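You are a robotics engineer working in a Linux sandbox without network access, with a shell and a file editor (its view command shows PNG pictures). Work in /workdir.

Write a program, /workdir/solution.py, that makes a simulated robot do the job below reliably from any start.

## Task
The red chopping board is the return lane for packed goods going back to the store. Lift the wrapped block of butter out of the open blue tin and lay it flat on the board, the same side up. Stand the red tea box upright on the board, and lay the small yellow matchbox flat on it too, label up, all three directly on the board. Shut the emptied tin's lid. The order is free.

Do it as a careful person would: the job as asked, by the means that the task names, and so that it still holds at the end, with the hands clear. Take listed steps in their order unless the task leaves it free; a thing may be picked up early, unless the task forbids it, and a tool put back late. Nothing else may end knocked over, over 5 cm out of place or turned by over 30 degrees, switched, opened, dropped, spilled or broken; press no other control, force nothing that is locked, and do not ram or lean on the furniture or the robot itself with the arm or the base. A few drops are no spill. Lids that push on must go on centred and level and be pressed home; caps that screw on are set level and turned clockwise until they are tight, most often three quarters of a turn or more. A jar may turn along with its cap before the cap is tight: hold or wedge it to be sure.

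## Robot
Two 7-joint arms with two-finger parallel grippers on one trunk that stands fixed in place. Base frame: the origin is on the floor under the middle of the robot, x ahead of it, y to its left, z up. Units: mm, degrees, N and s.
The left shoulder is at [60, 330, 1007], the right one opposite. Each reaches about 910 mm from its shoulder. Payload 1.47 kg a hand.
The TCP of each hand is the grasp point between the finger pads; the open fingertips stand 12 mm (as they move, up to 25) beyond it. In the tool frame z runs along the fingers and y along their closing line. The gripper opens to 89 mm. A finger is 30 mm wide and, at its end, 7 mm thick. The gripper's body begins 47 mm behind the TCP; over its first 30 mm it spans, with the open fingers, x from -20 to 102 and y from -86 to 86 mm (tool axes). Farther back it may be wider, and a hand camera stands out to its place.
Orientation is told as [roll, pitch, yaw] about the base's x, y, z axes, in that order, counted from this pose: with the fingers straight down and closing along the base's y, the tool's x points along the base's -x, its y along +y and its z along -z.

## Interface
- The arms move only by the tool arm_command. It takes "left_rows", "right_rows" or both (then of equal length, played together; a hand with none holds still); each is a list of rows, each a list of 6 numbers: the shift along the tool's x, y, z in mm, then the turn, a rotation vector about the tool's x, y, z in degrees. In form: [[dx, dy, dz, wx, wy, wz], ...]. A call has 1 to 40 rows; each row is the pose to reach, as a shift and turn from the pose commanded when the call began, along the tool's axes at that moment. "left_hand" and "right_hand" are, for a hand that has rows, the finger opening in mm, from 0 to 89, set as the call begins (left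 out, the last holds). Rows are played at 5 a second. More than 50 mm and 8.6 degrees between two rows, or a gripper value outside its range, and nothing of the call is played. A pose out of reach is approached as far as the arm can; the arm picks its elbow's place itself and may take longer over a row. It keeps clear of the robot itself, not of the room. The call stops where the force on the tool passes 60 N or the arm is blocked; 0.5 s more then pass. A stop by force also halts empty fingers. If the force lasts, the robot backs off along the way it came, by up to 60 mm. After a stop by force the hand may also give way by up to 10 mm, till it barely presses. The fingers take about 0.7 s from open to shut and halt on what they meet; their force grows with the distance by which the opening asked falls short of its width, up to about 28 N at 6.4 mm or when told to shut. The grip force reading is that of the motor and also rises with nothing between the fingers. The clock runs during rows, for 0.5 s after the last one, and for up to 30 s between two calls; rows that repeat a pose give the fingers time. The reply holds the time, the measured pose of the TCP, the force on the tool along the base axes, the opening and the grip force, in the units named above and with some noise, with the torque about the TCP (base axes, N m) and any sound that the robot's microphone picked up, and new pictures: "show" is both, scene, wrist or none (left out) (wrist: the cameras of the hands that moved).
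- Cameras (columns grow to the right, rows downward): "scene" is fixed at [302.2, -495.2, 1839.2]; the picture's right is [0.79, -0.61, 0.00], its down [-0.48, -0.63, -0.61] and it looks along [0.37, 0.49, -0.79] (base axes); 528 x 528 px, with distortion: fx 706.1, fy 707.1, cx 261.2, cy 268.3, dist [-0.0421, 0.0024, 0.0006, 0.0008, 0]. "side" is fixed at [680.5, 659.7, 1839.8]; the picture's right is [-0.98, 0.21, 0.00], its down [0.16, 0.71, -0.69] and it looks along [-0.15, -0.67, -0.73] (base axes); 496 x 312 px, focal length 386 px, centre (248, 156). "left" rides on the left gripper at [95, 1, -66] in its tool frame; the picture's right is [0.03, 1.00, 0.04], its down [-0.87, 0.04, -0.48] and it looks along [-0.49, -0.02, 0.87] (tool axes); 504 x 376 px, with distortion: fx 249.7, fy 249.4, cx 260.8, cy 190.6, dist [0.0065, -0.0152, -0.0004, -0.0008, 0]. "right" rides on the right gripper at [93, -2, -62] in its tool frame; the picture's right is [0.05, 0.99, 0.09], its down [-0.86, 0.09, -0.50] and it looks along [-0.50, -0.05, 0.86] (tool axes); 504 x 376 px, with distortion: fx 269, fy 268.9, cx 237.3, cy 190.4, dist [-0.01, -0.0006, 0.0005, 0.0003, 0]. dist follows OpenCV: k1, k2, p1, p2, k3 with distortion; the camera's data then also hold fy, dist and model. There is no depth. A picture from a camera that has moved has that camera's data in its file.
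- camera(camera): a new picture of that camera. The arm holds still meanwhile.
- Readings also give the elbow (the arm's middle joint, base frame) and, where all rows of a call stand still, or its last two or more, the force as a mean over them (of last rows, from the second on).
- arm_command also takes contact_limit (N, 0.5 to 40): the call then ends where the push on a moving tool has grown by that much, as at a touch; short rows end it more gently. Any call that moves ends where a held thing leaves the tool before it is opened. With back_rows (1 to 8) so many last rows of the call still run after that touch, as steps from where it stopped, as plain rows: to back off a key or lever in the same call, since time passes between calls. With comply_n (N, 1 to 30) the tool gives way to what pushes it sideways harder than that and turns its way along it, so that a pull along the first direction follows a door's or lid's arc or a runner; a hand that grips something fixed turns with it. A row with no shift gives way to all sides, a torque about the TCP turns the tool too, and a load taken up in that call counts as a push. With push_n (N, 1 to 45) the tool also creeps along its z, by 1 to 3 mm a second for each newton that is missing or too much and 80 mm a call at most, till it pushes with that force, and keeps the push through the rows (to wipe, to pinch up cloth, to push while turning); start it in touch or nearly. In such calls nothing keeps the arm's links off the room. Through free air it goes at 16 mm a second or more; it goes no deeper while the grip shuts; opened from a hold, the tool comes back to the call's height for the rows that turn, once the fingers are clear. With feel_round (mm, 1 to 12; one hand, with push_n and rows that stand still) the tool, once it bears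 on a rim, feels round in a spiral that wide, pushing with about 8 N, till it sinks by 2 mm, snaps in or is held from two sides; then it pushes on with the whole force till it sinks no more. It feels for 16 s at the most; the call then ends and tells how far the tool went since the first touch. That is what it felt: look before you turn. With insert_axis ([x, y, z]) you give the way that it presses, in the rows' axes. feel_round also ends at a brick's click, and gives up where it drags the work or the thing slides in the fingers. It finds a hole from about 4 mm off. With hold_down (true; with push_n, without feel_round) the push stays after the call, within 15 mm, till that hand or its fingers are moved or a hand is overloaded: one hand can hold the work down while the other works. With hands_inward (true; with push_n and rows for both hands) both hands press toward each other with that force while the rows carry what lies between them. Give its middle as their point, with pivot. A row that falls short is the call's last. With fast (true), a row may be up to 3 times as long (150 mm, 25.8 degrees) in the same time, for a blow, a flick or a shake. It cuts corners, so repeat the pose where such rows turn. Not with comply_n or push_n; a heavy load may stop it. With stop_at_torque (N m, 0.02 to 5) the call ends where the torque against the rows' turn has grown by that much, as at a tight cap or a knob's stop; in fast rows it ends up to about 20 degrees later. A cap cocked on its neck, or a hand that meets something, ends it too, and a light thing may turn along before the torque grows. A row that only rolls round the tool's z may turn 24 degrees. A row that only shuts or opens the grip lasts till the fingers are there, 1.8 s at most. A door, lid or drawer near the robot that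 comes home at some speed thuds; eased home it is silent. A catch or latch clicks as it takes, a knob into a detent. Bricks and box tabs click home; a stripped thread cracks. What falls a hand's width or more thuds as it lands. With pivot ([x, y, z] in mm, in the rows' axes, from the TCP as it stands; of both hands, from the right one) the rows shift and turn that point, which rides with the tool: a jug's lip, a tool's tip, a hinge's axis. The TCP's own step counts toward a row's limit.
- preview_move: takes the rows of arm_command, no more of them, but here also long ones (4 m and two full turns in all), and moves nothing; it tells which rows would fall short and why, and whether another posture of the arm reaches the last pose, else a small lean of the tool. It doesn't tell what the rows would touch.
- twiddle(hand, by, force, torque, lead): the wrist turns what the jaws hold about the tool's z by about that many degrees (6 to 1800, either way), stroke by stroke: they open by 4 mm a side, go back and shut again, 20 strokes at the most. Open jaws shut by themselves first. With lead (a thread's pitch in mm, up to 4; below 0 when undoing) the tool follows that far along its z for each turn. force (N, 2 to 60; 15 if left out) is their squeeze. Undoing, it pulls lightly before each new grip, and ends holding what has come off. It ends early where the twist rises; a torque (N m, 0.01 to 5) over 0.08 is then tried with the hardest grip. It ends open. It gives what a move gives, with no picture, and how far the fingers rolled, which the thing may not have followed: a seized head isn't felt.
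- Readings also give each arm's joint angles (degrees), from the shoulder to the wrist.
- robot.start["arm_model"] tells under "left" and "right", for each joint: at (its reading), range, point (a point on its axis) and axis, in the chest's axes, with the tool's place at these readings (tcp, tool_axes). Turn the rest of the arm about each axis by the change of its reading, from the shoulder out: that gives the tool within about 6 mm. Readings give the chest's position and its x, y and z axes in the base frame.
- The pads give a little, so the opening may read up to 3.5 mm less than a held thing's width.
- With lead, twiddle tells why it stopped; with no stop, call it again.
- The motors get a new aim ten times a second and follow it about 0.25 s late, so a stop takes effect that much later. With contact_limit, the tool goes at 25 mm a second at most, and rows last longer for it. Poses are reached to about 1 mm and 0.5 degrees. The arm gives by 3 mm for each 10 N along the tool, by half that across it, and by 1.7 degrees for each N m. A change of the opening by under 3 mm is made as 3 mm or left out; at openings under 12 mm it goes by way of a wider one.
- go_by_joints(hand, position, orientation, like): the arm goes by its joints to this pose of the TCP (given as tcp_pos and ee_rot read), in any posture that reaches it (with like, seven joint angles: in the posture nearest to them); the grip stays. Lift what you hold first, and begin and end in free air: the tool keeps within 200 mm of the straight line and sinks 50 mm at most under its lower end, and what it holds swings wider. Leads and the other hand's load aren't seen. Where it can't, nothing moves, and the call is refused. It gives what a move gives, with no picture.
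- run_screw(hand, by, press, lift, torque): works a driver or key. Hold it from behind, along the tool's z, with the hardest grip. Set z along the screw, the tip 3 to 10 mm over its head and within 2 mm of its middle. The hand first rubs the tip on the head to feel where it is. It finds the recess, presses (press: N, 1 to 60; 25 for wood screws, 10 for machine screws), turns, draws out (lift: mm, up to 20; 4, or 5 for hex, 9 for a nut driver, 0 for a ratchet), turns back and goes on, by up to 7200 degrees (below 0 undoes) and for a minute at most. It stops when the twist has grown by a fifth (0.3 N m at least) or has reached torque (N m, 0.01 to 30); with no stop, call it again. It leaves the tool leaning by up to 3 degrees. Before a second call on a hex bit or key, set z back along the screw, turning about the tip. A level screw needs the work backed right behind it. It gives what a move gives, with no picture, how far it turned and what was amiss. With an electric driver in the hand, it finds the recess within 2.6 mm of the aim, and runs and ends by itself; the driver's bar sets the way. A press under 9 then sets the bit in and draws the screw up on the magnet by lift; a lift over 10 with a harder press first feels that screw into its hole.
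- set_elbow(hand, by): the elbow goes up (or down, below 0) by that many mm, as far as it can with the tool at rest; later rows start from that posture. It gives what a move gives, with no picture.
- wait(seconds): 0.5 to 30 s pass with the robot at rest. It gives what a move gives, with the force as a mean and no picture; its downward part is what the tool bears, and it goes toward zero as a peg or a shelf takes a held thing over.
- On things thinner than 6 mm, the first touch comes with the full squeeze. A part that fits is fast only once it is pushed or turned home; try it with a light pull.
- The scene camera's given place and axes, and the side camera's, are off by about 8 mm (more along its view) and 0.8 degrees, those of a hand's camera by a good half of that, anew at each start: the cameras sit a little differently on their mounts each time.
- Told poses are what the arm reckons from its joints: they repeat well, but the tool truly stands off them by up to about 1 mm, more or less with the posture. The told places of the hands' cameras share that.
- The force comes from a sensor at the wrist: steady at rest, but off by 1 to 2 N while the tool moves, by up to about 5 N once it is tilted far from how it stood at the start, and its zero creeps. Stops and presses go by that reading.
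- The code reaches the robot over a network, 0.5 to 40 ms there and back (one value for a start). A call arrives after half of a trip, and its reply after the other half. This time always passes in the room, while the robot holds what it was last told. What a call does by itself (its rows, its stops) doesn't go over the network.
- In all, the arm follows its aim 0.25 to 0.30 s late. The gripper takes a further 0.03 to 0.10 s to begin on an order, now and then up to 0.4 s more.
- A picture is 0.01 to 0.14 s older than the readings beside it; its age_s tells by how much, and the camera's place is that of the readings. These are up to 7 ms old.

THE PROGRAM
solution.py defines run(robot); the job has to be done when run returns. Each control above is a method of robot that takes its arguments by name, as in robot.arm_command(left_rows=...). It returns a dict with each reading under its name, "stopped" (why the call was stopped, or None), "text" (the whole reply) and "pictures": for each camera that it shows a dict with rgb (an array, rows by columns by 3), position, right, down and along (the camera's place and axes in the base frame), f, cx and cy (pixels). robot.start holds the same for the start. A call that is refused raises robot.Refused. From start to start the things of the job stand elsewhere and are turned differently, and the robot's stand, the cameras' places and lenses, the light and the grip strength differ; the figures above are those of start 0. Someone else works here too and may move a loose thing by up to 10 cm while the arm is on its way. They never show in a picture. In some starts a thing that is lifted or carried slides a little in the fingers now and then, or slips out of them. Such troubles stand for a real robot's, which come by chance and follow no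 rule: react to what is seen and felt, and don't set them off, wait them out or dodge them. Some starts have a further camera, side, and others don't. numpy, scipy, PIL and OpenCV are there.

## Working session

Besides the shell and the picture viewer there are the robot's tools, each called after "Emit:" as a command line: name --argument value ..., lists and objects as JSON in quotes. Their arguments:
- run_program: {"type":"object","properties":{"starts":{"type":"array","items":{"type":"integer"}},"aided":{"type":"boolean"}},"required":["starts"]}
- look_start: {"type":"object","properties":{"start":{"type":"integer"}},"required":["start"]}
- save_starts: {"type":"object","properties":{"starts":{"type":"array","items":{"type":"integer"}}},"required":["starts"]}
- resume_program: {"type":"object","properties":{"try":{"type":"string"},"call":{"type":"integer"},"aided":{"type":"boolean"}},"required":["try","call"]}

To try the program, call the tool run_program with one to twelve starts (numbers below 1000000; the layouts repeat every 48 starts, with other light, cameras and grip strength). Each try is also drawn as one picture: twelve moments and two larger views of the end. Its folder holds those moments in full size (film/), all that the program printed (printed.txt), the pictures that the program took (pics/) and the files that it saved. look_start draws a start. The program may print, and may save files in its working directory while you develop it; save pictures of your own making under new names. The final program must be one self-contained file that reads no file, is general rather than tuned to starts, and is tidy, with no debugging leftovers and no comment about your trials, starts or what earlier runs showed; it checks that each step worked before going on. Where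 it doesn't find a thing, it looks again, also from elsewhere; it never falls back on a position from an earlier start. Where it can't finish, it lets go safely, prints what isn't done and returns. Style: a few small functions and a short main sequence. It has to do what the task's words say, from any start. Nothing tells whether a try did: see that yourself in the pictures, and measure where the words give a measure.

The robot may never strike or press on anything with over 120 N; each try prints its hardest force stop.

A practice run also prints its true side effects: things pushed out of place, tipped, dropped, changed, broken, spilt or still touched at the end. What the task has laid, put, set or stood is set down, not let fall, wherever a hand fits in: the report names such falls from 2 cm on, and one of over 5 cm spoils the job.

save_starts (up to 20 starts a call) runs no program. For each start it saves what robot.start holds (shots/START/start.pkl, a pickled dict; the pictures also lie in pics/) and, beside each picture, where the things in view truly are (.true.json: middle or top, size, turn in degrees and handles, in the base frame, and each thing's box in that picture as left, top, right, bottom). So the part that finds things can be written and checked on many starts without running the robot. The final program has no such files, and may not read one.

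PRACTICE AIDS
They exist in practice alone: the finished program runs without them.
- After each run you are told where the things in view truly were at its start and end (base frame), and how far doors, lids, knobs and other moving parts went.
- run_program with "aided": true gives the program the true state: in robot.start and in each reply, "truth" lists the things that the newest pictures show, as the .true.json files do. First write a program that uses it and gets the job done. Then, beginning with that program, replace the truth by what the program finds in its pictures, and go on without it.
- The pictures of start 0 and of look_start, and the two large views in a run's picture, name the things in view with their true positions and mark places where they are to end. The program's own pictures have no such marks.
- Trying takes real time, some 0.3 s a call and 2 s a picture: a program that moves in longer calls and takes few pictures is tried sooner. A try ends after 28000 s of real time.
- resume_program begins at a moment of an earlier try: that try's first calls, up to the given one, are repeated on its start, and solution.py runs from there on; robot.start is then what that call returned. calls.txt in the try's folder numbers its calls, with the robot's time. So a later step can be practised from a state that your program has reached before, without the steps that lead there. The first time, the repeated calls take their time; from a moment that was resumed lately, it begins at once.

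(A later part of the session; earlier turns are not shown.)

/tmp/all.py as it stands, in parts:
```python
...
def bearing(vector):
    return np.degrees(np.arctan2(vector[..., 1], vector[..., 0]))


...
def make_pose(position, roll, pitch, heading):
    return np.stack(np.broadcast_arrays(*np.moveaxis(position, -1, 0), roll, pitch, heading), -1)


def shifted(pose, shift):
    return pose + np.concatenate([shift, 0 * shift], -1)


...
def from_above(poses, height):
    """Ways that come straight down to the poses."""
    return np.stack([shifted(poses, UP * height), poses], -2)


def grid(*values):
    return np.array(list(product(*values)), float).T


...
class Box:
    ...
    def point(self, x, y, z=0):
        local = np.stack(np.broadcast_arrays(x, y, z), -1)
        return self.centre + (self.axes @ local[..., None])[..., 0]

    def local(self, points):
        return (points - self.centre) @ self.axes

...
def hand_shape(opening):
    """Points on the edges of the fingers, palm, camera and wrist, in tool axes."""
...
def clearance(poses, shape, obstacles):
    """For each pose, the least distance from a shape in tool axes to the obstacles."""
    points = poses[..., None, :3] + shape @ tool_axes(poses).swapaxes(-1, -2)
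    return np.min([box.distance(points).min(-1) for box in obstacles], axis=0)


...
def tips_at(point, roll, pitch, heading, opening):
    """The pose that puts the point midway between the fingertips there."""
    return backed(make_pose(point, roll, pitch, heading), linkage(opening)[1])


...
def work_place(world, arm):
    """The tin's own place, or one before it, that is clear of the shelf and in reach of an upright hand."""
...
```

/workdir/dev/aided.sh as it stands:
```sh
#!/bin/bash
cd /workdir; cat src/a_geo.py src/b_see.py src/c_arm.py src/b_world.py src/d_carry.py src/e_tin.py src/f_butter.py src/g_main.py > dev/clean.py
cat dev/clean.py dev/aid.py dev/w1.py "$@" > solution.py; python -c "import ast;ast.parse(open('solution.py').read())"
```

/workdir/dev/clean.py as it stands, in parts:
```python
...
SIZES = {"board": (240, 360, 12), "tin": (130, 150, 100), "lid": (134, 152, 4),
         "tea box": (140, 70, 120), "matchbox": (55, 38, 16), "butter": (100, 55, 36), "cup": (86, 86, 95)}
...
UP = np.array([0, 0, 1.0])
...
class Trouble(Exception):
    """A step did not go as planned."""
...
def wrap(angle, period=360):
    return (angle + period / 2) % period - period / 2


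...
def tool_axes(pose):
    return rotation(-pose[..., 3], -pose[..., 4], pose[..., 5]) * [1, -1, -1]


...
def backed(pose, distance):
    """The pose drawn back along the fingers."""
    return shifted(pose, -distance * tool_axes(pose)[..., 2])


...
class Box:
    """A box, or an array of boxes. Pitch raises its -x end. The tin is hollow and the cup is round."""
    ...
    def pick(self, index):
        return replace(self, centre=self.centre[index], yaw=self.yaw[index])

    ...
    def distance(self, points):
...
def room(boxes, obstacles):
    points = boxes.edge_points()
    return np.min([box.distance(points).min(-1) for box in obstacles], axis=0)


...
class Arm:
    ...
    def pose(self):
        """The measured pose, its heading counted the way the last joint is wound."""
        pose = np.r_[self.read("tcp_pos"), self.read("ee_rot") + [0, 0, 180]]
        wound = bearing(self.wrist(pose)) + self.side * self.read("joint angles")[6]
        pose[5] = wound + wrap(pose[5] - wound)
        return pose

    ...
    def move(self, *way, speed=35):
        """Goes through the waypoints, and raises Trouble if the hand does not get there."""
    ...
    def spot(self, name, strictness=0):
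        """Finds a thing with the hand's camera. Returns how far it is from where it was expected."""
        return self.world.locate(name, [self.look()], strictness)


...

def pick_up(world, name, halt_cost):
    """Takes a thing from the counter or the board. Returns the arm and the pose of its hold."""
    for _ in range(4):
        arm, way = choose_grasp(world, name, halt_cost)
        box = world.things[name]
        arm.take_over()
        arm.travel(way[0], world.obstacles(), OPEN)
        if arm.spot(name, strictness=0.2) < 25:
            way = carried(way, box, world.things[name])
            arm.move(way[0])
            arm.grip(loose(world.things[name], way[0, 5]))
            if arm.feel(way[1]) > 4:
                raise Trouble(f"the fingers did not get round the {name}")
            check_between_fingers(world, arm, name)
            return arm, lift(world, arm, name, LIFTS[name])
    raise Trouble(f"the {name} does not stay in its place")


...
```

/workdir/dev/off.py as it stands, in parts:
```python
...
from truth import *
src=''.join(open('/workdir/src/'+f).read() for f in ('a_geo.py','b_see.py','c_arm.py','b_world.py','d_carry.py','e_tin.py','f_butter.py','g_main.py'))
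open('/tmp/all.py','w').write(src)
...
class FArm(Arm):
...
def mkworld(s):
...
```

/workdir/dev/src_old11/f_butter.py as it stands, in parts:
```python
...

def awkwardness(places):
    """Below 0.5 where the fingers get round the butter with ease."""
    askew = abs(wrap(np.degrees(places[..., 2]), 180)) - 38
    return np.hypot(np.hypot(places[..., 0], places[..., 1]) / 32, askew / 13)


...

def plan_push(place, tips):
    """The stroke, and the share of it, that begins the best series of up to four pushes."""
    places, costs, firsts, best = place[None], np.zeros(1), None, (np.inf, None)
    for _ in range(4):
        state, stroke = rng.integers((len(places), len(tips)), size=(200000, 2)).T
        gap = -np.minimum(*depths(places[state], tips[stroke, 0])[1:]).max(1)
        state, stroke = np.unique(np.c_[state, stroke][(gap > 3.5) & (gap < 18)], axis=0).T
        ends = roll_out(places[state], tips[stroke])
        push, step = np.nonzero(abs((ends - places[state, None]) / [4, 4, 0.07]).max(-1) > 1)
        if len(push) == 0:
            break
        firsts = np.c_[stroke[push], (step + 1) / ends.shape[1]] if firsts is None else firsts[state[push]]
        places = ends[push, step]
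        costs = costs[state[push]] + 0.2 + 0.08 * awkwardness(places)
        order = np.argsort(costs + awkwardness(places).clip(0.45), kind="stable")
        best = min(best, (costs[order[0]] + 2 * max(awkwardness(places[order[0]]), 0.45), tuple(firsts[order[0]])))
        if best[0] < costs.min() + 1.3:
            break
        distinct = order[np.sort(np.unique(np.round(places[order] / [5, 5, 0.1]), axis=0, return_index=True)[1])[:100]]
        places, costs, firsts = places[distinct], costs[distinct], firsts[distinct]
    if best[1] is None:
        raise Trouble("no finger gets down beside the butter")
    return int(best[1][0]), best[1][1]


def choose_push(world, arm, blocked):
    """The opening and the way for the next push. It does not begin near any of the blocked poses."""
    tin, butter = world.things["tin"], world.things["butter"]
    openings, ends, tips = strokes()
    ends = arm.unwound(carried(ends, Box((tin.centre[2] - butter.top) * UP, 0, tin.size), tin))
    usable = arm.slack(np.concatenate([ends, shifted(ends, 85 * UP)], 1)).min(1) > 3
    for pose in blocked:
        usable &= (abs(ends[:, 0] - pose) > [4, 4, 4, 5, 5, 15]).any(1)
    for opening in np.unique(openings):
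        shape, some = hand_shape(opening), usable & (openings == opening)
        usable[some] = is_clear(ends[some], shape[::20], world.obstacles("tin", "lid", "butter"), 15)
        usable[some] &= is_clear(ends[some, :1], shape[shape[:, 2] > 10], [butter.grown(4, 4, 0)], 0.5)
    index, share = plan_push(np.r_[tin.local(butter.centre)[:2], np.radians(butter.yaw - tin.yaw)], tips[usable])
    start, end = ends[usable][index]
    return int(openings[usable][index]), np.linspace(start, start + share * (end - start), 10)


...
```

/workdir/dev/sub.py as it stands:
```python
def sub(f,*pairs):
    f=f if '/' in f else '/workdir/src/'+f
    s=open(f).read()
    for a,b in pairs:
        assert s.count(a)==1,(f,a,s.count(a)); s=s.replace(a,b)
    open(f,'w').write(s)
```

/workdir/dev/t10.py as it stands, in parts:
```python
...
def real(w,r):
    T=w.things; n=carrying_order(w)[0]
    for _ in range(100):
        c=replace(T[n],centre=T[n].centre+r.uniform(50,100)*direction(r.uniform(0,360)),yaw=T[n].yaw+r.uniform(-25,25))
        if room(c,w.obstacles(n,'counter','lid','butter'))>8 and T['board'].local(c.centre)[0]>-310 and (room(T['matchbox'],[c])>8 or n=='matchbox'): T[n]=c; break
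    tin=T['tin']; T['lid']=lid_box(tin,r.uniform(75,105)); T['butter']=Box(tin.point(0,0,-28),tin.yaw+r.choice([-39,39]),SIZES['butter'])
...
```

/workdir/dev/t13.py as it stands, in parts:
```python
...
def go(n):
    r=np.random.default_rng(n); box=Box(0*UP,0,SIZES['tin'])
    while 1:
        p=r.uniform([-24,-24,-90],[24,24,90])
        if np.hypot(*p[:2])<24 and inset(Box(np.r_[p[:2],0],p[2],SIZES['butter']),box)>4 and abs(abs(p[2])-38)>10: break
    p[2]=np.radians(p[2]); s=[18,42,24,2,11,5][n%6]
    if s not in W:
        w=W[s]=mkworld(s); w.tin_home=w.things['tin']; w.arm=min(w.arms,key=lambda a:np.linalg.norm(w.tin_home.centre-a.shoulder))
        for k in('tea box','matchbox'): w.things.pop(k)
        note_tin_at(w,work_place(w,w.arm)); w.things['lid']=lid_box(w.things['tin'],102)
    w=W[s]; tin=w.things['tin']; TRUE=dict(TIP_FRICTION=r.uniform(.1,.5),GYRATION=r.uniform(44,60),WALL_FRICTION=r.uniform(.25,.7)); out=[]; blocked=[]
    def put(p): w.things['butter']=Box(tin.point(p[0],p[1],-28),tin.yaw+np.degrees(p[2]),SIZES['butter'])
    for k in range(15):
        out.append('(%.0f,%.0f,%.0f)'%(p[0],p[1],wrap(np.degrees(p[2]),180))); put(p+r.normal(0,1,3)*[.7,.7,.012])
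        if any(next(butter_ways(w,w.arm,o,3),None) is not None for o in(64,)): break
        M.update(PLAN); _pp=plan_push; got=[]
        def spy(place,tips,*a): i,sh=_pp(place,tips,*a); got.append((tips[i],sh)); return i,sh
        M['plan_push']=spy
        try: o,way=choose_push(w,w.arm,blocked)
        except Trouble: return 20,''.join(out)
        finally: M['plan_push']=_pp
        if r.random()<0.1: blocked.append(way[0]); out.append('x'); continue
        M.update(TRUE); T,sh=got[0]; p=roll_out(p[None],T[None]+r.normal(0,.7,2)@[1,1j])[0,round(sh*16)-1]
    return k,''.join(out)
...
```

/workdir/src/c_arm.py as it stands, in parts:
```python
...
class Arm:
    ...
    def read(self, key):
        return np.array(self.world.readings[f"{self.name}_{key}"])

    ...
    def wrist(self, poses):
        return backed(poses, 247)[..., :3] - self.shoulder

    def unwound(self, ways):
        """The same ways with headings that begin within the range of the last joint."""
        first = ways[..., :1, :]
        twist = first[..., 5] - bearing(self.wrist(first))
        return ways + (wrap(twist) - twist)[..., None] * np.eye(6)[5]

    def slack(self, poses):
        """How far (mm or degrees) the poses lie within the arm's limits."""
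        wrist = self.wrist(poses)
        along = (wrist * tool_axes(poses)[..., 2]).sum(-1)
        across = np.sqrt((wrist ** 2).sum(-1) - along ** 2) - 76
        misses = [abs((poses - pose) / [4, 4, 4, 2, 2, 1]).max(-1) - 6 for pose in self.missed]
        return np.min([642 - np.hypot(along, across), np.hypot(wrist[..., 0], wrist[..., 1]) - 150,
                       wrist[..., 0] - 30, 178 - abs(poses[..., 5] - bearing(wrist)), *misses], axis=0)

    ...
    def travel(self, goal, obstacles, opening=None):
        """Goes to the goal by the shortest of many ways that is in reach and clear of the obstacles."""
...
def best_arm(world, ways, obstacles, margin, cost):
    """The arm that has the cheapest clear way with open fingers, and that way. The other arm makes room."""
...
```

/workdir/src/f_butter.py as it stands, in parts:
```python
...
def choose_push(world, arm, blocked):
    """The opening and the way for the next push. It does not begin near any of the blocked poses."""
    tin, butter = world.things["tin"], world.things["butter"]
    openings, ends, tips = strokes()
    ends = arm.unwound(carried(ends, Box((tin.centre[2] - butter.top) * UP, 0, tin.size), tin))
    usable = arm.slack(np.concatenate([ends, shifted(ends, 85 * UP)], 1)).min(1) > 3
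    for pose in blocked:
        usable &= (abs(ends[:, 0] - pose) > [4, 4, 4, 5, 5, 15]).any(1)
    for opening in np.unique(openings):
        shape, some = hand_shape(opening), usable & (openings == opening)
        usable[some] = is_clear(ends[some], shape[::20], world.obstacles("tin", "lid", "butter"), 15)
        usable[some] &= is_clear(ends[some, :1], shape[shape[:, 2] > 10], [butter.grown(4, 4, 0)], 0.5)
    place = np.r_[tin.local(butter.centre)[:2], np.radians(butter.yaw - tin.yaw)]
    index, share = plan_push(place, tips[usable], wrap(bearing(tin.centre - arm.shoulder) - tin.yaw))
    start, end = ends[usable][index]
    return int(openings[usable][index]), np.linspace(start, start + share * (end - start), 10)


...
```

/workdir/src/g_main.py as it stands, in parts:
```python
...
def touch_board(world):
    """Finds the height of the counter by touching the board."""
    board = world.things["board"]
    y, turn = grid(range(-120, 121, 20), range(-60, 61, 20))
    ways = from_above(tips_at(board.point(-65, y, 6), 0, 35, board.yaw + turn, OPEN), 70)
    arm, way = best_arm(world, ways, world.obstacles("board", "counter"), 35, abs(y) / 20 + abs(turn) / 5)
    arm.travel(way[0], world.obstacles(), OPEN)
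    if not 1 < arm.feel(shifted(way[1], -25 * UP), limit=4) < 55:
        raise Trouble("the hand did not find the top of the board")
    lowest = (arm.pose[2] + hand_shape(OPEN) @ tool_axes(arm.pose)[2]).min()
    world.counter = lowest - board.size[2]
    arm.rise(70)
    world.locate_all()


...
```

```bash
cd /workdir/dev; cat > /tmp/e0.py <<'E'
_aw=awkwardness
def awkwardness(p,stop): return _aw(p,999)
E
cat > /tmp/lim.py <<'E'
_sl=Arm.slack
def sl(s,p): return np.minimum(_sl(s,p),172-abs(p[...,5]-bearing(s.wrist(p))))
Arm.slack=sl
E
cat /tmp/e0.py /tmp/lim.py > /tmp/e1.py
python t13.py 48 /tmp/e0.py; python t13.py 48; python t13.py 48 /tmp/e1.py;  python t13.py 48 /tmp/lim.py
```

```text
32892
[ 0  6 17  8 11  1  3  1  1] mean 3.04 174s
(-8,9,85)(-22,15,-82)x(-22,15,-82)x(-22,15,-82)(-13,15,-74)x(-13,15,-74)(-5,16,-66)(10,16,-52)(-4,-1,-43)
32892
[ 0  5 18 10  9  2  3  0  0  1] mean 3.00 159s
(-8,9,85)(-20,8,-86)x(-20,8,-86)x(-20,8,-86)(-11,5,-79)x(-11,5,-79)(-20,7,-70)(-11,8,-64)(8,18,-45)(-4,4,-39)
32892
[ 0  5 17 10 10  1  2  1  1  1] mean 3.12 168s
(17,-6,81)(18,-8,81)(23,-9,76)(26,-6,79)(27,1,81)(25,16,78)(11,15,64)(-7,17,46)(6,3,39)
(-8,9,85)(-22,15,-82)x(-22,15,-82)x(-22,15,-82)(-13,15,-74)x(-13,15,-74)(-5,16,-66)(6,15,-55)(-6,-1,-47)(3,3,-37)
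32892
Still running in the background as job /tmp/bash_jobs.1000/fb6e660bd2aa (pid 20290).
```

```bash
cd /workdir/dev; sleep 80; cat /tmp/bash_jobs.1000/fb6e660bd2aa/stdout | tail -3; cp src_old11/f_butter.py ../src/f_butter.py; python - <<'E'
from sub import sub
sub('c_arm.py',('178 - abs','174 - abs'))
sub('g_main.py',('''    """Finds the height of the counter by touching the board."""
    board = world.things["board"]
    y, turn = grid(range(-120, 121, 20), range(-60, 61, 20))
    ways = from_above(tips_at(board.point(-65, y, 6), 0, 35, board.yaw + turn, OPEN), 70)
    arm, way = best_arm(world, ways, world.obstacles("board", "counter"), 35, abs(y) / 20 + abs(turn) / 5)
    arm.travel(way[0], world.obstacles(), OPEN)
    if not 1 < arm.feel(shifted(way[1], -25 * UP), limit=4) < 55:
''','''    """Finds the height of the counter by touching the board, well clear of all other things."""
    board, obstacles = world.things["board"], world.obstacles("board", "counter")
    x, y, pitch, turn = grid((-90, -65, -30), range(-140, 141, 20), (15, 25, 35), range(-60, 61, 20))
    touches = tips_at(board.point(x, y, 6), 0, pitch, board.yaw + turn, OPEN)
    space = clearance(touches, hand_shape(OPEN)[::5], obstacles).clip(max=100)
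    cost = abs(x + 65) / 5 + abs(y) / 20 + abs(turn) / 5 - pitch / 2 - space / 2
    arm, way = best_arm(world, from_above(touches, 70), obstacles, 20, cost)
    arm.travel(way[0], world.obstacles(), OPEN)
    if not 1 < arm.feel(shifted(way[1], -25 * UP), limit=4) < 50:
'''))
E
cat > t22.py <<'E'
import os; os.environ.setdefault('REAL','1')
s_=open('/workdir/dev/t10.py').read().split("if __name__")[0]; exec(s_)
class Got(Exception): pass
def feel(s,goal,limit=3): raise Got(s,shifted(goal,25*UP))
FArm.feel=feel
def go(st):
    try: w=mkworld(st)
    except KeyError: return ''
    T=dict(w.things); o='%d'%st; P=[a.pose for a in w.arms]
    for k in range(8):
        w.things=dict(T)
        for a,p in zip(w.arms,P): a.pose=p
        if k: real(w,np.random.default_rng(k*100+st))
        t=time.time()
        try: touch_board(w)
        except Got as g:
            a,p=g.args; o+=' %s%.0f/%.0f'%(a.name[0],p[4],clearance(p,hand_shape(OPEN),w.obstacles('board','counter')))
            if k==0: o+='%s %.1fs'%(w.things['board'].local(p[:3])[:2].round(),time.time()-t)
        except Trouble as e: o+=' FAIL'
    return o
with mp.Pool(2) as pool:
    for o in pool.imap(go,range(48)): print(o,flush=True)
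E
python t22.py
```

```text
[ 0  5 17 10 10  1  2  1  1  1] mean 3.12 163s
(17,-6,81)(18,-8,81)(23,-9,76)(26,-6,79)(27,1,81)(25,16,78)(11,15,64)(-7,17,46)(6,3,39)
(-8,9,85)(-22,15,-82)x(-22,15,-82)x(-22,15,-82)(-13,15,-74)x(-13,15,-74)(-5,16,-66)(6,15,-55)(-6,-1,-47)(3,3,-37)
0 l35/96[-37.   0.] 0.1s l35/96 l35/96 l35/96 l35/96 l35/96 l35/96 l35/96
1 l35/122[-72.   0.] 0.0s l35/151 l35/95 l35/151 l35/151 l35/138 l35/130 l35/151
2 l35/100[-72.  60.] 0.0s l35/100 l35/100 l35/80 l35/73 l35/100 l35/90 l35/100
3 l25/68[-34.   3.] 0.1s l15/82 l25/68 l25/76 l25/76 l25/68 l25/68 l25/68
4 l35/96[-72. 140.] 0.1s l35/96 l35/96 l35/96 l35/96 l35/96 l35/96 l35/96
5 l35/112[-72.   0.] 0.1s l35/118 l35/87 l35/138 l35/88 l35/138 l35/138 l35/138
6 l35/93[-37. 120.] 0.0s l35/93 l35/93 l35/93 l35/93 l35/88 l35/93 l35/93

8 l15/82[-33.  -0.] 0.1s l35/90 l35/92 l25/96 l15/89 l35/45 l35/62 l15/89
9 l25/76[-70.  -0.] 0.1s l35/95 l35/99 l35/99 l35/81 l35/99 l35/83 l25/76
10 r35/45[-71. -98.] 0.1s l25/63 l25/77 l25/70 r25/92 l25/81 r35/82 r35/80
11 l25/79[-35. 140.] 0.1s r35/25 l25/79 l25/74 l35/64 l35/46 l35/70 l25/76
12 l35/91[-72.  -0.] 0.0s l35/98 l35/87 l35/76 l35/91 l35/97 l35/77 l35/91
13 l35/115[-72.  -0.] 0.1s l35/103 l35/115 l35/106 l35/115 l35/95 l35/115 l35/106
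14 r25/63[-35.  80.] 0.0s r35/92 r25/77 r15/79 r25/77 r15/68 r35/92 r35/92
15 l35/64[-37.   0.] 0.1s l35/88 l35/99 l15/88 l25/53 l35/71 l35/86 l15/82
16 l35/126[-72.   0.] 0.1s l35/124 l35/132 l35/110 l35/151 l35/151 l35/132 l35/151
17 l35/98[-37. -80.] 0.1s l35/104 l35/67 l35/106 l35/94 l35/97 l35/91 l35/105
18 l35/110[-72.  -0.] 0.1s l35/103 l35/79 l35/150 l35/150 l35/83 l35/132 l35/150
19 r25/82[-70.  -0.] 0.0s r25/82 r25/82 r25/82 r25/82 r25/82 r25/82 r25/82
20 l35/88[-37. 100.] 0.1s l35/83 l25/68 l35/104 l35/73 l25/83 l35/97 l35/68
21 l35/105[-72. -20.] 0.1s l35/98 l35/112 l35/109 l35/124 l35/107 l35/140 l35/149
22 l35/41[-37.  -0.] 0.1s l35/82 l15/73 l15/92 l35/70 l35/67 l25/85 l15/93
23 l35/87[-37. -20.] 0.1s l35/96 l15/79 l25/53 l35/86 l35/66 l35/72 l35/103
24 l35/89[-72.  -0.] 0.1s l35/137 l35/90 l35/137 l25/91 l35/114 l35/101 l35/93
25 l35/69[-37. -40.] 0.1s l35/69 l35/69 l35/69 l35/69 l35/69 l35/69 l35/69
26 l35/96[-72. 120.] 0.1s l35/96 l35/96 l35/96 l35/96 l35/96 l35/96 l35/96
27 l35/53[-37. 120.] 0.1s l35/68 l35/70 l35/70 l35/45 l35/96 l35/70 l35/45
28 l35/80[-72. 140.] 0.1s l35/80 l35/80 l15/68 l15/68 l15/68 l15/68 l15/68
29 l35/97[-72.  80.] 0.0s l35/97 l35/97 l35/97 l35/97 l35/97 l35/97 l35/97
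30 l25/68[-35. 120.] 0.1s l35/66 l15/91 l35/54 l25/79 l25/81 l25/67 l25/94
31 r35/103[-72. -20.] 0.0s r35/103 r35/103 r35/103 r35/97 r35/103 r35/103 r35/103
32 l35/115[-72.  -0.] 0.1s l35/141 l35/151 l35/151 l35/151 l35/141 l35/130 l35/141
33 l35/136[-72.  -0.] 0.1s l35/136 l35/136 l35/136 l35/136 l35/136 l35/136 l35/136
34 l35/86[-37. 100.] 0.1s l25/68 l25/64 l35/78 l35/96 l35/70 l35/80 l35/100
35 l35/66[-37. -60.] 0.1s l35/55 l35/46 l35/76 l35/83 l35/86 l35/95 l15/81
36 l35/75[-37.  -0.] 0.1s l35/59 l35/83 l35/100 l35/83 l35/67 l35/67 l35/83
37 l35/124[-72.  -0.] 0.1s l35/127 l35/127 l35/127 l35/127 l35/127 l35/127 l35/127
38 l25/70[-35. -60.] 0.1s l35/47 l35/47 l35/47 l25/70 l25/70 l25/70 l25/70
39 l25/77[-35.  60.] 0.1s l35/99 l25/84 l15/88 l35/99 l35/98 l35/52 l15/85
40 l35/97[-72.  80.] 0.1s r35/95 r35/87 l25/85 l15/91 l35/83 r35/83 r35/99
41 l25/53[-70.  -0.] 0.1s l35/37 l25/53 l25/76 l35/37 l25/55 l25/53 l35/37
42 r35/69[-72. 120.] 0.0s r35/51 r35/101 r25/69 r35/45 r35/101 r25/79 r35/97
43 l35/53[-72. 120.] 0.1s l25/53 l25/54 l35/70 l35/70 l25/53 l35/47 l35/37
44 l25/86[-70.  20.] 0.1s l35/103 l25/79 l35/83 l35/88 l35/80 l25/82 l35/79
45 l35/47[ -71. -118.] 0.1s l35/47 l35/47 l35/47 l35/47 l35/47 l35/47 l35/47
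46 l35/106[-72.   0.] 0.1s l35/106 l35/68 l35/92 l35/82 l35/106 l35/106 l35/106
47 l35/62[-70. 124.] 0.1s l35/62 l35/62 l35/62 l35/62 l35/62 l35/62 l35/62
```

```bash
cd /workdir/dev; python - <<'E'
from sub import sub
sub('d_carry.py',('''def pick_up(world, name, halt_cost):
''','''def slide_off_edge(world, arm, name, hold):
    """Slides a flat thing that has fallen against the board's edge away from it. Returns whether that was done."""
    box, board = world.things[name], world.things["board"]
    fallen = name != "tea box" and world.lost[name] > 0 and box.top - box.size[2] < world.counter + 5
    shifts = np.outer((50, -50), tool_axes(hold)[:, 1])
    gains = board.distance(box.centre + shifts) - board.distance(box.centre)
    if not fallen or room(box, [board]) > 20 or gains.max() < 15:
        return False
    arm.feel(hold)
    arm.feel(shifted(arm.pose, shifts[gains.argmax()] + UP), limit=8)
    arm.move(backed(arm.pose, 75), speed=15)
    arm.spot(name)
    return True


def pick_up(world, name, halt_cost):
'''),('''        if arm.spot(name, strictness=0.2) < 25:
''','''        if not slide_off_edge(world, arm, name, way[1]) and arm.spot(name, strictness=0.2) < 25:
'''))
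E
cat > x61.py <<'E'
slide_off_edge0=slide_off_edge
def slide_off_edge(w,arm,name,hold):
    r=slide_off_edge0(w,arm,name,hold)
    if r: print('slid',name,'room now %.0f'%room(w.things[name],[w.things['board']]))
    return r
_pd0=put_down; _fs0=free_spots; _did=set()
def put_down(w,arm,name,hold,h):
    global free_spots
    if name in _did or name not in EDGE: return _pd0(w,arm,name,hold,h)
    _did.add(name); r=np.random.default_rng(int(abs(w.things['tin'].centre[0])*7))
    def fs(w,name,h):
        board,size=w.things['board'],SIZES[name]
        y,turn=grid(range(-170,171,10),range(0,360,10))
        keep=abs(wrap(turn-90,180))<55; y,turn=y[keep],turn[keep]
        spots=Box(board.point(-120-size[1]*r.uniform(.25,.4),y,(size[2]+12)/2),board.yaw+turn,size)
        ok=room(spots,w.obstacles(name,'counter','board'))>50
        return spots.pick(ok),r.uniform(0,300,ok.sum())
    free_spots=fs
    try:
        with suppress(Trouble): _pd0(w,arm,name,hold,h)
    finally: free_spots=_fs0
    w.lost[name]+=1; w.set_down.discard(name); b=w.things['board']
    raise Trouble('test: %s laid on the edge %s %.0f'%(name,b.local(w.things[name].centre),wrap(w.things[name].yaw-b.yaw,180)))
EDGE=('matchbox','butter')
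E
cat >> w1.py <<'E'
_tb=touch_board
def touch_board(w):
    _tb(w)
    if w.robot.K.get('chopping board'): print('counter err %.1f pitch %.0f'%(w.counter-w.robot.box('board').centre[2]+6,min(w.arms,key=lambda a:a.pose[2]).pose[4]))
E
cd ..; dev/aided.sh dev/x61.py; awk 'length>120' dev/clean.py; cd dev; REAL=1 timeout 500 python t10.py 0 1 $(seq 0 6) $(seq 8 47)
```

```text
(36, 0) d545 bring('butter',):  FAIL
47 runs
```

Emit:
run_program --starts '[767075,57777,248,251,262,282]' --aided true

```text
start 767075: the program ran to its end; ended at 1199 s after 584 calls; force stops 0; side effects: none; picture: runs/120_start767075/film.png
truly, at the start (base frame, mm): butter middle [737.0, -137.0, 925.0], turned -102.0 degrees; chopping board middle [761.0, 165.0, 909.0], turned -167.0 degrees; tea box middle [500.0, 221.0, 963.0], turned 108.0 degrees; matchbox middle [504.0, 380.0, 911.0], turned -29.0 degrees; pantry tin lid middle [829.0, -131.0, 1070.0], turned to 97.7 degrees (shut 0.0, open 105.0); matchbox tray middle [504.0, 380.0, 908.0], slid to 0.0 (shut 0.0, open 38.0)
truly, at the end (base frame, mm): butter middle [744.0, 58.0, 933.0], turned 163.0 degrees; chopping board middle [763.0, 165.0, 909.0], turned -167.0 degrees; tea box middle [706.0, 279.0, 975.0], turned 13.0 degrees; matchbox middle [722.0, 147.0, 923.0], turned -16.0 degrees; pantry tin lid middle [741.0, -143.0, 1007.0], turned to -0.0 degrees (shut 0.0, open 105.0); mate cup middle [556.0, 462.0, 950.0], turned 127.0 degrees; coffee cup middle [813.0, 332.0, 1398.0], turned -145.0 degrees
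truly, parts that move: pantry tin lid turns from 0 (shut) to 105 (open) degrees: 97.7 at the start, -0 to 101.9 on the way, -0 at the end; matchbox tray slides from 0 (shut) to 38 (open) mm: 0 at the start, 0 to 0.3 on the way, 0 at the end; gas cooker oven knob turns from 0 (shut) to 210 (open) degrees: 0 at the start, 0 to 0 on the way, 0 at the end; gas cooker small ring knob turns from 0 (shut) to 160 (open) degrees: 0 at the start, 0 to 0 on the way, 0 at the end
counter err -1.1 pitch 35
bring_to_board: stopped in row 3 (left hand): the held thing left the tool; the commanded pose is now the measured one
bring_to_board: the matchbox is not to be seen
bring_to_board: test: matchbox laid on the edge [-138.6  -89.     2. ] 82
slid matchbox room now 4
slid matchbox room now 7
slid matchbox room now 14
slid matchbox room now 18
bring_to_board: the matchbox does not stay in its place
slid matchbox room now 21
bring_to_board: stopped in row 6 (right hand): the held thing left the tool; the commanded pose is now the measured one
bring_to_board: test: butter laid on the edge [-188.4 -287.5   16. ] 34
bring_to_board: stopped in row 9 (left hand): the held thing left the tool; the commanded pose is now the measured one
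bring_to_board: stopped in row 4 (left hand): the held thing left the tool; the commanded pose is now the measured one
Done.
t=1199 calls 584
peak MB 450

start 57777: the program ran to its end; ended at 807 s after 390 calls; force stops 0; side effects: none; picture: runs/120_start57777/film.png
truly, at the start (base frame, mm): butter middle [728.0, -135.0, 920.0], turned 0.0 degrees; chopping board middle [677.0, 252.0, 904.0], turned -7.0 degrees; tea box middle [590.0, -48.0, 958.0], turned -96.0 degrees; matchbox middle [445.0, 466.0, 906.0], turned 122.0 degrees; pantry tin lid middle [795.0, -138.0, 1066.0], turned to 85.0 degrees (shut 0.0, open 105.0)
truly, at the end (base frame, mm): butter middle [625.0, 151.0, 928.0], turned -7.0 degrees; chopping board middle [679.0, 252.0, 904.0], turned -7.0 degrees; tea box middle [667.0, 373.0, 970.0], turned -8.0 degrees; matchbox middle [639.0, 239.0, 918.0], turned -7.0 degrees; pantry tin lid middle [721.0, -151.0, 1003.0], turned to -0.0 degrees (shut 0.0, open 105.0); mate cup middle [526.0, 533.0, 946.0], turned -146.0 degrees; coffee cup middle [786.0, 354.0, 1393.0], turned -143.0 degrees; matchbox tray middle [639.0, 239.0, 916.0], slid to 0.0 (shut 0.0, open 38.0)
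truly, parts that move: pantry tin lid turns from 0 (shut) to 105 (open) degrees: 85 at the start, -0 to 102.4 on the way, -0 at the end; matchbox tray slides from 0 (shut) to 38 (open) mm: 0 at the start, 0 to 0 on the way, 0 at the end; gas cooker oven knob turns from 0 (shut) to 210 (open) degrees: -0 at the start, -0 to -0 on the way, -0 at the end; gas cooker small ring knob turns from 0 (shut) to 160 (open) degrees: -0 at the start, -0 to -0 on the way, -0 at the end; gas cooker third ring knob turns from 0 (shut) to 160 (open) degrees: -0 at the start, -0 to -0 on the way, -0 at the end
counter err 0.2 pitch 35
bring_to_board: the fingers did not get round the tea box
bring_to_board: stopped in row 15 (left hand): the held thing left the tool; the commanded pose is now the measured one
bring_to_board: stopped in row 14 (left hand): the held thing left the tool; the commanded pose is now the measured one
bring_to_board: test: matchbox laid on the edge [-139.   -37.4    2. ] -90
slid matchbox room now 18
slid matchbox room now 42
bring_to_board: test: butter laid on the edge [-142.3 -171.5   12. ] 51
slid butter room now -6
slid butter room now 14
slid butter room now 38
Done.
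t=807 calls 390
peak MB 416

start 248: the program ran to its end; ended at 765 s after 357 calls; force stops 0; side effects: none; picture: runs/120_start248/film.png
truly, at the start (base frame, mm): butter middle [686.0, -170.0, 922.0], turned 180.0 degrees; chopping board middle [769.0, 144.0, 906.0], turned 179.0 degrees; tea box middle [511.0, 36.0, 960.0], turned -139.0 degrees; matchbox middle [568.0, 223.0, 908.0], turned -102.0 degrees; pantry tin lid middle [752.0, -161.0, 1067.0], turned to 81.3 degrees (shut 0.0, open 105.0)
truly, at the end (base frame, mm): 
truly, parts that move: pantry tin lid turns from 0 (shut) to 105 (open) degrees: 81.3 at the start, -0 to 105 on the way, -0 at the end; matchbox tray slides from 0 (shut) to 38 (open) mm: 0 at the start, 0 to 0 on the way, 0 at the end
counter err 0.1 pitch 15
bring_to_board: test: matchbox laid on the edge [-138.   69.    2.] 39
slid matchbox room now 1
slid matchbox room now 13
slid matchbox room now 23
bring_to_board: the fingers did not get round the tea box
bring_to_board: stopped in row 5 (left hand): the held thing left the tool; the commanded pose is now the measured one
bring_to_board: test: butter laid on the edge [-143.5 -131.9   12. ] 48
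slid butter room now -6
slid butter room now 19
slid butter room now 46
Done.
t=765 calls 357
peak MB 415

start 251: the program ran to its end; ended at 698 s after 316 calls; force stops 0; side effects: none; picture: runs/120_start251/film.png
truly, at the start (base frame, mm): butter middle [717.0, -239.0, 918.0], turned -110.0 degrees; chopping board middle [818.0, 81.0, 902.0], turned 173.0 degrees; tea box middle [573.0, 65.0, 956.0], turned 86.0 degrees; matchbox middle [562.0, 355.0, 904.0], turned -165.0 degrees; pantry tin lid middle [797.0, -248.0, 1064.0], turned to 87.4 degrees (shut 0.0, open 105.0)
truly, at the end (base frame, mm): butter middle [767.0, 2.0, 926.0], turned -5.0 degrees; chopping board middle [818.0, 81.0, 902.0], turned 173.0 degrees; tea box middle [802.0, 210.0, 968.0], turned 174.0 degrees; matchbox middle [774.0, 78.0, 916.0], turned 173.0 degrees; pantry tin lid middle [722.0, -232.0, 1001.0], turned to -0.0 degrees (shut 0.0, open 105.0); mate cup middle [683.0, 408.0, 944.0], turned -136.0 degrees; pantry tin middle [723.0, -232.0, 946.0], turned -102.0 degrees
truly, parts that move: pantry tin lid turns from 0 (shut) to 105 (open) degrees: 87.4 at the start, -0 to 105 on the way, -0 at the end; matchbox tray slides from 0 (shut) to 38 (open) mm: 0 at the start, 0 to 0 on the way, 0 at the end; gas cooker oven knob turns from 0 (shut) to 210 (open) degrees: 0 at the start, 0 to 0 on the way, 0 at the end; gas cooker small ring knob turns from 0 (shut) to 160 (open) degrees: 0 at the start, 0 to 0 on the way, 0 at the end; gas cooker third ring knob turns from 0 (shut) to 160 (open) degrees: 0 at the start, 0 to 0 on the way, 0 at the end
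counter err -0.0 pitch 35
bring_to_board: test: matchbox laid on the edge [-134.5  -48.5    2. ] -49
slid matchbox room now -2
slid matchbox room now 9
slid matchbox room now 18
bring_to_board: test: butter laid on the edge [-141.4 -130.7   12. ] 59
slid butter room now 1
slid butter room now 32
Done.
t=698 calls 316
peak MB 445

start 262: the program ran to its end; ended at 631 s after 302 calls; force stops 0; side effects: none; picture: runs/120_start262/film.png
truly, at the start (base frame, mm): butter middle [693.0, -143.0, 920.0], turned -41.0 degrees; chopping board middle [743.0, 204.0, 904.0], turned -172.0 degrees; tea box middle [509.0, 45.0, 958.0], turned 58.0 degrees; matchbox middle [555.0, 216.0, 906.0], turned -115.0 degrees; pantry tin lid middle [762.0, -141.0, 1066.0], turned to 88.8 degrees (shut 0.0, open 105.0)
truly, at the end (base frame, mm): butter middle [736.0, 97.0, 928.0], turned -7.0 degrees; chopping board middle [744.0, 204.0, 904.0], turned -172.0 degrees; tea box middle [703.0, 319.0, 970.0], turned 8.0 degrees; matchbox middle [705.0, 198.0, 918.0], turned 173.0 degrees; pantry tin lid middle [685.0, -158.0, 1003.0], turned to -0.0 degrees (shut 0.0, open 105.0); mate cup middle [560.0, 535.0, 946.0], turned -165.0 degrees; coffee cup middle [796.0, 348.0, 1393.0], turned -147.0 degrees; pantry tin middle [686.0, -158.0, 948.0], turned -79.0 degrees
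truly, parts that move: pantry tin lid turns from 0 (shut) to 105 (open) degrees: 88.8 at the start, -0 to 101.6 on the way, -0 at the end; matchbox tray slides from 0 (shut) to 38 (open) mm: 0 at the start, 0 to 0 on the way, 0 at the end
counter err -0.2 pitch 35
bring_to_board: test: matchbox laid on the edge [-150.2   41.2    2. ] -40
slid matchbox room now 8
slid matchbox room now 18
slid matchbox room now 49
bring_to_board: test: butter laid on the edge [-180.8 -347.6   15.9] -40
bring_to_board: the fingers did not get round the butter
Done.
t=631 calls 302
peak MB 407

start 282: the program crashed; ended at 1479 s after 607 calls; force stops 0; side effects: biscuit tin was pushed out of place; picture: runs/120_start282/film.png
truly, at the start (base frame, mm): butter middle [457.0, -573.0, 918.0], turned -22.0 degrees; chopping board middle [700.0, -402.0, 902.0], turned 123.0 degrees; tea box middle [508.0, -250.0, 956.0], turned 166.0 degrees; matchbox middle [613.0, -114.0, 904.0], turned 64.0 degrees; pantry tin lid middle [473.0, -634.0, 1063.0], turned to 80.0 degrees (shut 0.0, open 105.0); pantry tin middle [447.0, -584.0, 946.0], turned -153.0 degrees; highball middle [476.0, -716.0, 1428.0], turned -141.0 degrees
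truly, at the end (base frame, mm): 
truly, parts that move: pantry tin lid turns from 0 (shut) to 105 (open) degrees: 80 at the start, 80 to 105 on the way, 105 at the end; matchbox tray slides from 0 (shut) to 38 (open) mm: 0 at the start, 0 to 0 on the way, 0 at the end; gas cooker oven knob turns from 0 (shut) to 210 (open) degrees: -0 at the start, -0 to -0 on the way, -0 at the end
counter err 0.4 pitch 35
bring_to_board: stopped in row 17 (right hand): the held thing left the tool; the commanded pose is now the measured one
bring_to_board: test: matchbox laid on the edge [-135.8  -20.4    2. ] 50
slid matchbox room now -3
slid matchbox room now 12
slid matchbox room now 23
bring_to_board: the right hand did not reach its pose
bring_to_board: the fingers find no room round the butter
bring_to_board: the hand met something on its way to the butter
bring_to_board: the right hand did not reach its pose
t=1479 calls 607
peak MB 428
too long
```

```bash
cd /workdir; awk '/drag_tin/{f=1} f' runs/120_start282/trace.txt | grep -v "see tin\|see board\|see tea\|see match\|cup" | cut -c1-190 | head -130
```

```text
drag_tin right t=356 call 168
   see butter #43 s1.20 moved 1 err [ 0.3 -0.1  0.4] 0.4 rel [-5.8 13.6] 41
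open_lid right t=374 call 177
   see butter #44 s1.21 moved 0 err [ 0.3 -0.3  0.4] 0.3 rel [-6.1 13.7] 41
reach_round_butter right t=397 call 186
   grip butter 49 52.1 12.3
   MOVE FAILED the right hand did not reach its pose call 193 
 from [ 415.4 -508.5  937.2    3.     1.6 -199.6] 
 [[ 415.4 -508.5 1062.2    3.     1.6 -199.6]] 
 at [ 416.1 -511.4  985.     3.5    1.8 -199.1] [-172.6   14.8  146.9  126.4   -5.    68.3  176.3] [  32.1 -363.1 1301.8] slack 3.835425533851037
clear_hands t=430 call 203
   see butter FAILED 0.60
   see butter #53 s0.95 moved 52 err [-0.3 -0.3  0.4] -0.1 rel [1.4 8.9] 44
open_lid right t=484 call 226
   see butter #54 s1.22 moved 0 err [-0.3 -0.5  0.4] -0.1 rel [1.5 9.2] 43
push_butter right t=516 call 238
   see butter #55 s1.14 moved 15 err [-0.   0.1  0.4] 1.3 rel [5.1 2.1] 37
push_butter right t=544 call 248
   see butter #56 s1.21 moved 5 err [0.  0.4 1.4] 0.2 rel [-1.3  8.2] 36
push_butter right t=570 call 258
   see butter #57 s1.18 moved 11 err [ 0.5 -0.1  0.4] -0.2 rel [1.2 2. ] 39
push_butter right t=600 call 269
   see butter #58 s1.18 moved 10 err [ 0.2 -0.3  0.4] 0.8 rel [ 1.9 -4.7] 36
push_butter right t=627 call 279
   see butter #59 s1.21 moved 4 err [-0.4  0.3  1.4] -0.4 rel [ 1.2 -1.2] 37
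push_butter right t=652 call 288
   see butter #60 s1.21 moved 2 err [0.  0.2 1.4] 0.3 rel [1.  0.5] 37
push_butter right t=683 call 299
   see butter #61 s1.18 moved 9 err [ 0.9 -0.1  0.4] 0.5 rel [ 3.1 -4.5] 34
push_butter right t=711 call 309
   see butter #62 s1.18 moved 10 err [0.4 0.6 1.4] -0.6 rel [ 4.1 -3. ] 33
drag_tin right t=734 call 320
   see butter #63 s1.21 moved 1 err [0.  0.  0.4] 0.0 rel [ 3.7 -2.7] 34
push_butter_x right t=754 call 328
   see butter #64 s1.21 moved 2 err [0.2 0.4 0.4] 0.1 rel [ 3.5 -2.6] 33
push_butter right t=782 call 339
   see butter #65 s1.16 moved 12 err [-0.2  0.7  1.4] -0.2 rel [3.8 1.6] 36
push_butter right t=810 call 348
   see butter #66 s1.20 moved 7 err [ 0.5 -0.3  0.4] -0.2 rel [3.  5.4] 38
push_butter right t=840 call 359
   see butter #67 s1.21 moved 4 err [ 0.4 -0.2  0.4] -0.5 rel [4.7 2.2] 39
push_butter right t=870 call 370
   see butter #68 s1.21 moved 6 err [0.5 0.1 0.4] 0.5 rel [0.8 5.9] 38
push_butter right t=900 call 381
   see butter #69 s1.21 moved 3 err [0.3 0.7 0.4] -0.2 rel [2.2 3.4] 37
push_butter right t=933 call 393
   see butter #70 s1.19 moved 7 err [0.1 0.6 0.4] 0.6 rel [3.9 0.2] 34
push_butter right t=961 call 403
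   see butter #71 s1.18 moved 9 err [0.3 0.2 1.4] -0.6 rel [3.7 0.5] 34
drag_tin right t=984 call 414
   see butter #72 s1.22 moved 1 err [0.6 0.3 0.4] -0.5 rel [3.6 0.9] 34
push_butter right t=1006 call 423
   see butter #73 s1.18 moved 11 err [ 0.4 -0.1  1.4] -0.7 rel [4.  1.7] 34
push_butter right t=1031 call 432
   see butter #74 s1.19 moved 7 err [0.1 0.3 0.4] -1.2 rel [ 5.  -1.6] 38
push_butter_x right t=1051 call 440
   see butter #75 s1.22 moved 2 err [-0.2 -1.   0.4] -0.2 rel [ 5.  -1.6] 38
push_butter right t=1080 call 451
   see butter #76 s1.21 moved 5 err [ 0.1 -0.5  0.4] -0.3 rel [0.3 2.4] 37
push_butter right t=1110 call 462
   see butter #77 s1.19 moved 10 err [0.7 0.2 0.4] 0.5 rel [ 0.4 -4. ] 34
push_butter right t=1140 call 473
clear_hands t=1154 call 478
   see butter FAILED 0.57
   see butter #86 s0.96 moved 39 err [0.8 0.1 0.4] -0.4 rel [-0.6 -0. ] 37
open_lid right t=1212 call 501
   see butter #87 s1.21 moved 0 err [ 0.9 -0.   0.4] -0.3 rel [-0.8  0. ] 37
push_butter right t=1239 call 512
   see butter #88 s1.21 moved 4 err [ 0.1 -0.   0.4] -0.6 rel [2.8 1.8] 38
push_butter right t=1270 call 523
   see butter #89 s1.18 moved 9 err [-0.2 -0.1  0.4] 1.1 rel [ 3.8 -3.9] 35
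clear_hands t=1304 call 536
   see butter FAILED 0.51
   see butter #98 s0.96 moved 42 err [ 0.  -0.   0.4] 0.3 rel [ 4.2 -4.1] 34
open_lid right t=1360 call 559
   see butter #99 s1.21 moved 1 err [-0.3 -0.1  0.4] 0.6 rel [ 3.9 -4. ] 34
   MOVE FAILED the right hand did not reach its pose call 565 
 from [ 380.4 -477.3 1086.4    0.1   34.   -57.6] 
 [[ 381.6 -475.6 1086.4    0.1   34.   -57.7]
 [ 412.4 -533.1 1045.3   -1.8   -3.5 -200.4]
 [ 416.1 -532.6 1045.3   -1.8   -3.8 -201.4]] 
 at [ 411.8 -533.5 1046.2   -1.6   -2.2 -195.8] [-175.1   19.   150.5  120.9  -11.    73.6  175.3] [   9.9 -360.  1299.1] slack -0.384574788511884
clear_hands t=1388 call 569
   see butter FAILED 0.55
   see butter #108 s0.96 moved 41 err [-0.2 -0.   0.4] -0.1 rel [ 4.1 -4.1] 33
open_lid right t=1443 call 592
   see butter #109 s1.21 moved 1 err [-0.2 -0.2  0.4] 0.4 rel [ 4.  -4.2] 34
push_butter right t=1471 call 603
   see butter #110 s1.21 moved 3 err [-0.4  0.1  1.4] 0.2 rel [ 4.2 -3.3] 34
```

```bash
cd /workdir/dev; python - <<'E'
from sub import sub
sub('f_butter.py',('''def awkwardness(places):
    """Below 0.5 where the fingers get round the butter with ease."""
    askew = abs(wrap(np.degrees(places[..., 2]), 180)) - 38
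''','''def diagonals(tin, arm):
    """The turns of the butter at which it can be taken, without one that winds the last joint to its end."""
    turns = np.array([-38, 38])
    slack = arm.slack(arm.unwound(from_above(make_pose(tin.centre, 0, 0, tin.yaw + 180 + turns), 110))).min(1)
    return turns[slack > min(slack.max() - 1, 5)]


def awkwardness(places, turns):
    """Below 0.5 where the fingers get round the butter with ease."""
    askew = abs(wrap(np.degrees(places[..., 2:]) - turns, 180)).min(-1)
'''),
('def plan_push(place, tips):','def plan_push(place, tips, turns):'),
('''        costs = costs[state[push]] + 0.2 + 0.08 * awkwardness(places)
        order = np.argsort(costs + awkwardness(places).clip(0.45), kind="stable")
        best = min(best, (costs[order[0]] + 2 * max(awkwardness(places[order[0]]), 0.45), tuple(firsts[order[0]])))
''','''        awkward = awkwardness(places, turns)
        costs = costs[state[push]] + 0.2 + 0.08 * awkward
        order = np.argsort(costs + awkward.clip(0.45), kind="stable")
        best = min(best, (costs[order[0]] + 2 * max(awkward[order[0]], 0.45), tuple(firsts[order[0]])))
'''),
('''    index, share = plan_push(np.r_[tin.local(butter.centre)[:2], np.radians(butter.yaw - tin.yaw)], tips[usable])
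''','''    place = np.r_[tin.local(butter.centre)[:2], np.radians(butter.yaw - tin.yaw)]
    index, share = plan_push(place, tips[usable], diagonals(tin, arm))
'''))
sub('d_carry.py',('np.outer((50, -50)','np.outer((60, -60)'),('gains.max() < 15','gains.max() < 20'))
E
cat > t20.py <<'E'
from off import *
for s in range(48):
    try: w=mkworld(s)
    except KeyError: print(s,'?',end=' '); continue
    tin=w.things['tin']; w.tin_home=tin
    arm=min(w.arms,key=lambda arm: np.linalg.norm(tin.centre-arm.shoulder))
    for k in('tea box','matchbox'): w.things.pop(k)
    tin=work_place(w,arm); turns=np.array([-38,38])
    print('%d:%s%.0f'%(s,arm.name[0],wrap(bearing(tin.centre-arm.shoulder)-tin.yaw)),'b%.0f'%bearing(tin.centre-arm.shoulder),arm.slack(arm.unwound(from_above(make_pose(tin.centre, 0, 0, tin.yaw + 180 + turns), 110))).min(1).round(),diagonals(tin,arm),end=' | ')
E
python t20.py; sed -i 's/\[18,42,24,2,11,5\]/[18,42,24,2,25,11]/; s/ and abs(abs(p\[2\])-38)>10//' t13.py; timeout 500 python t13.py 60
```

```text
0:r21 b15 [53. 11.] [-38  38] | 1:l-56 b-2 [12. 88.] [-38  38] | 2:l-29 b4 [ 3. 61.] [38] | 3:r-7 b1 [25. 39.] [-38  38] | 4:r18 b19 [27. 14.] [-38  38] | 5:r9 b11 [41. 23.] [-38  38] | 6:l-56 b-6 [12. 88.] [-38  38] | 7 ? 8:r13 b16 [45. 19.] [-38  38] | 9:r23 b11 [46.  9.] [-38  38] | 10:r14 b6 [46. 18.] [-38  38] | 11:r23 b10 [31.  9.] [-38  38] | 12:r10 b20 [30. 22.] [-38  38] | 13:r-1 b6 [31. 33.] [-38  38] | 14:r17 b-25 [49. 15.] [-38  38] | 15:r19 b15 [51. 13.] [-38  38] | 16:r16 b15 [32. 16.] [-38  38] | 17:r22 b12 [43. 10.] [-38  38] | 18:r30 b12 [30.  2.] [-38] | 19:r10 b-27 [42. 22.] [-38  38] | 20:r4 b10 [36. 28.] [-38  38] | 21:r19 b19 [51. 13.] [-38  38] | 22:r4 b16 [36. 28.] [-38  38] | 23:r10 b16 [37. 22.] [-38  38] | 24:r35 b13 [63. -3.] [-38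] | 25:r26 b7 [56.  6.] [-38  38] | 26:r3 b9 [35. 29.] [-38  38] | 27:r5 b19 [37. 27.] [-38  38] | 28:r-5 b7 [27. 37.] [-38  38] | 29:r11 b10 [30. 21.] [-38  38] | 30:r7 b5 [33. 25.] [-38  38] | 31:r14 b-42 [46. 18.] [-38  38] | 32:r18 b23 [44. 14.] [-38  38] | 33:r6 b16 [34. 26.] [-38  38] | 34:r16 b17 [48. 16.] [-38  38] | 35:r9 b17 [31. 23.] [-38  38] | 36:r-7 b5 [25. 39.] [-38  38] | 37:r20 b9 [52. 12.] [-38  38] | 38:r22 b10 [54. 10.] [-38  38] | 39:r15 b21 [36. 17.] [-38  38] | 40:r-5 b3 [27. 30.] [-38  38] | 41:r20 b8 [47. 12.] [-38  38] | 42:r35 b-28 [67. -3.] [-38] | 43:r19 b22 [47. 13.] [-38  38] | 44:r23 b17 [31.  9.] [-38  38] | 45:r-8 b10 [24. 35.] [-38  38] | 46:r8 b20 [40. 24.] [-38  38] | 47:r17 b12 [42. 15.] [-38  38] | 32892
[ 6  5 12  9  9  3  3  9  2  1  0  0  0  0  0  0  0  0  0  0  1] mean 3.88 279s
(-13,-10,67)(-3,-15,73)(-11,-13,79)x(-11,-13,79)(7,-16,-89)(22,-14,-81)(11,-16,-72)(-10,-16,-51)(3,-6,-40)
(2,21,-30)(0,23,-31)(1,25,-28)(5,29,-22)(8,45,-0)(12,42,2)(12,45,-0)
(9,-9,-68)(-10,-17,-77)(0,-13,-85)(-17,-16,80)(-9,-16,73)x(-9,-16,73)(3,-16,62)(-12,-5,55)(4,-14,41)
(-8,9,85)(-20,8,-86)x(-20,8,-86)x(-20,8,-86)(-11,5,-79)x(-11,5,-79)(-3,10,-76)(-11,9,-69)(8,17,-52)(-5,0,-44)
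```

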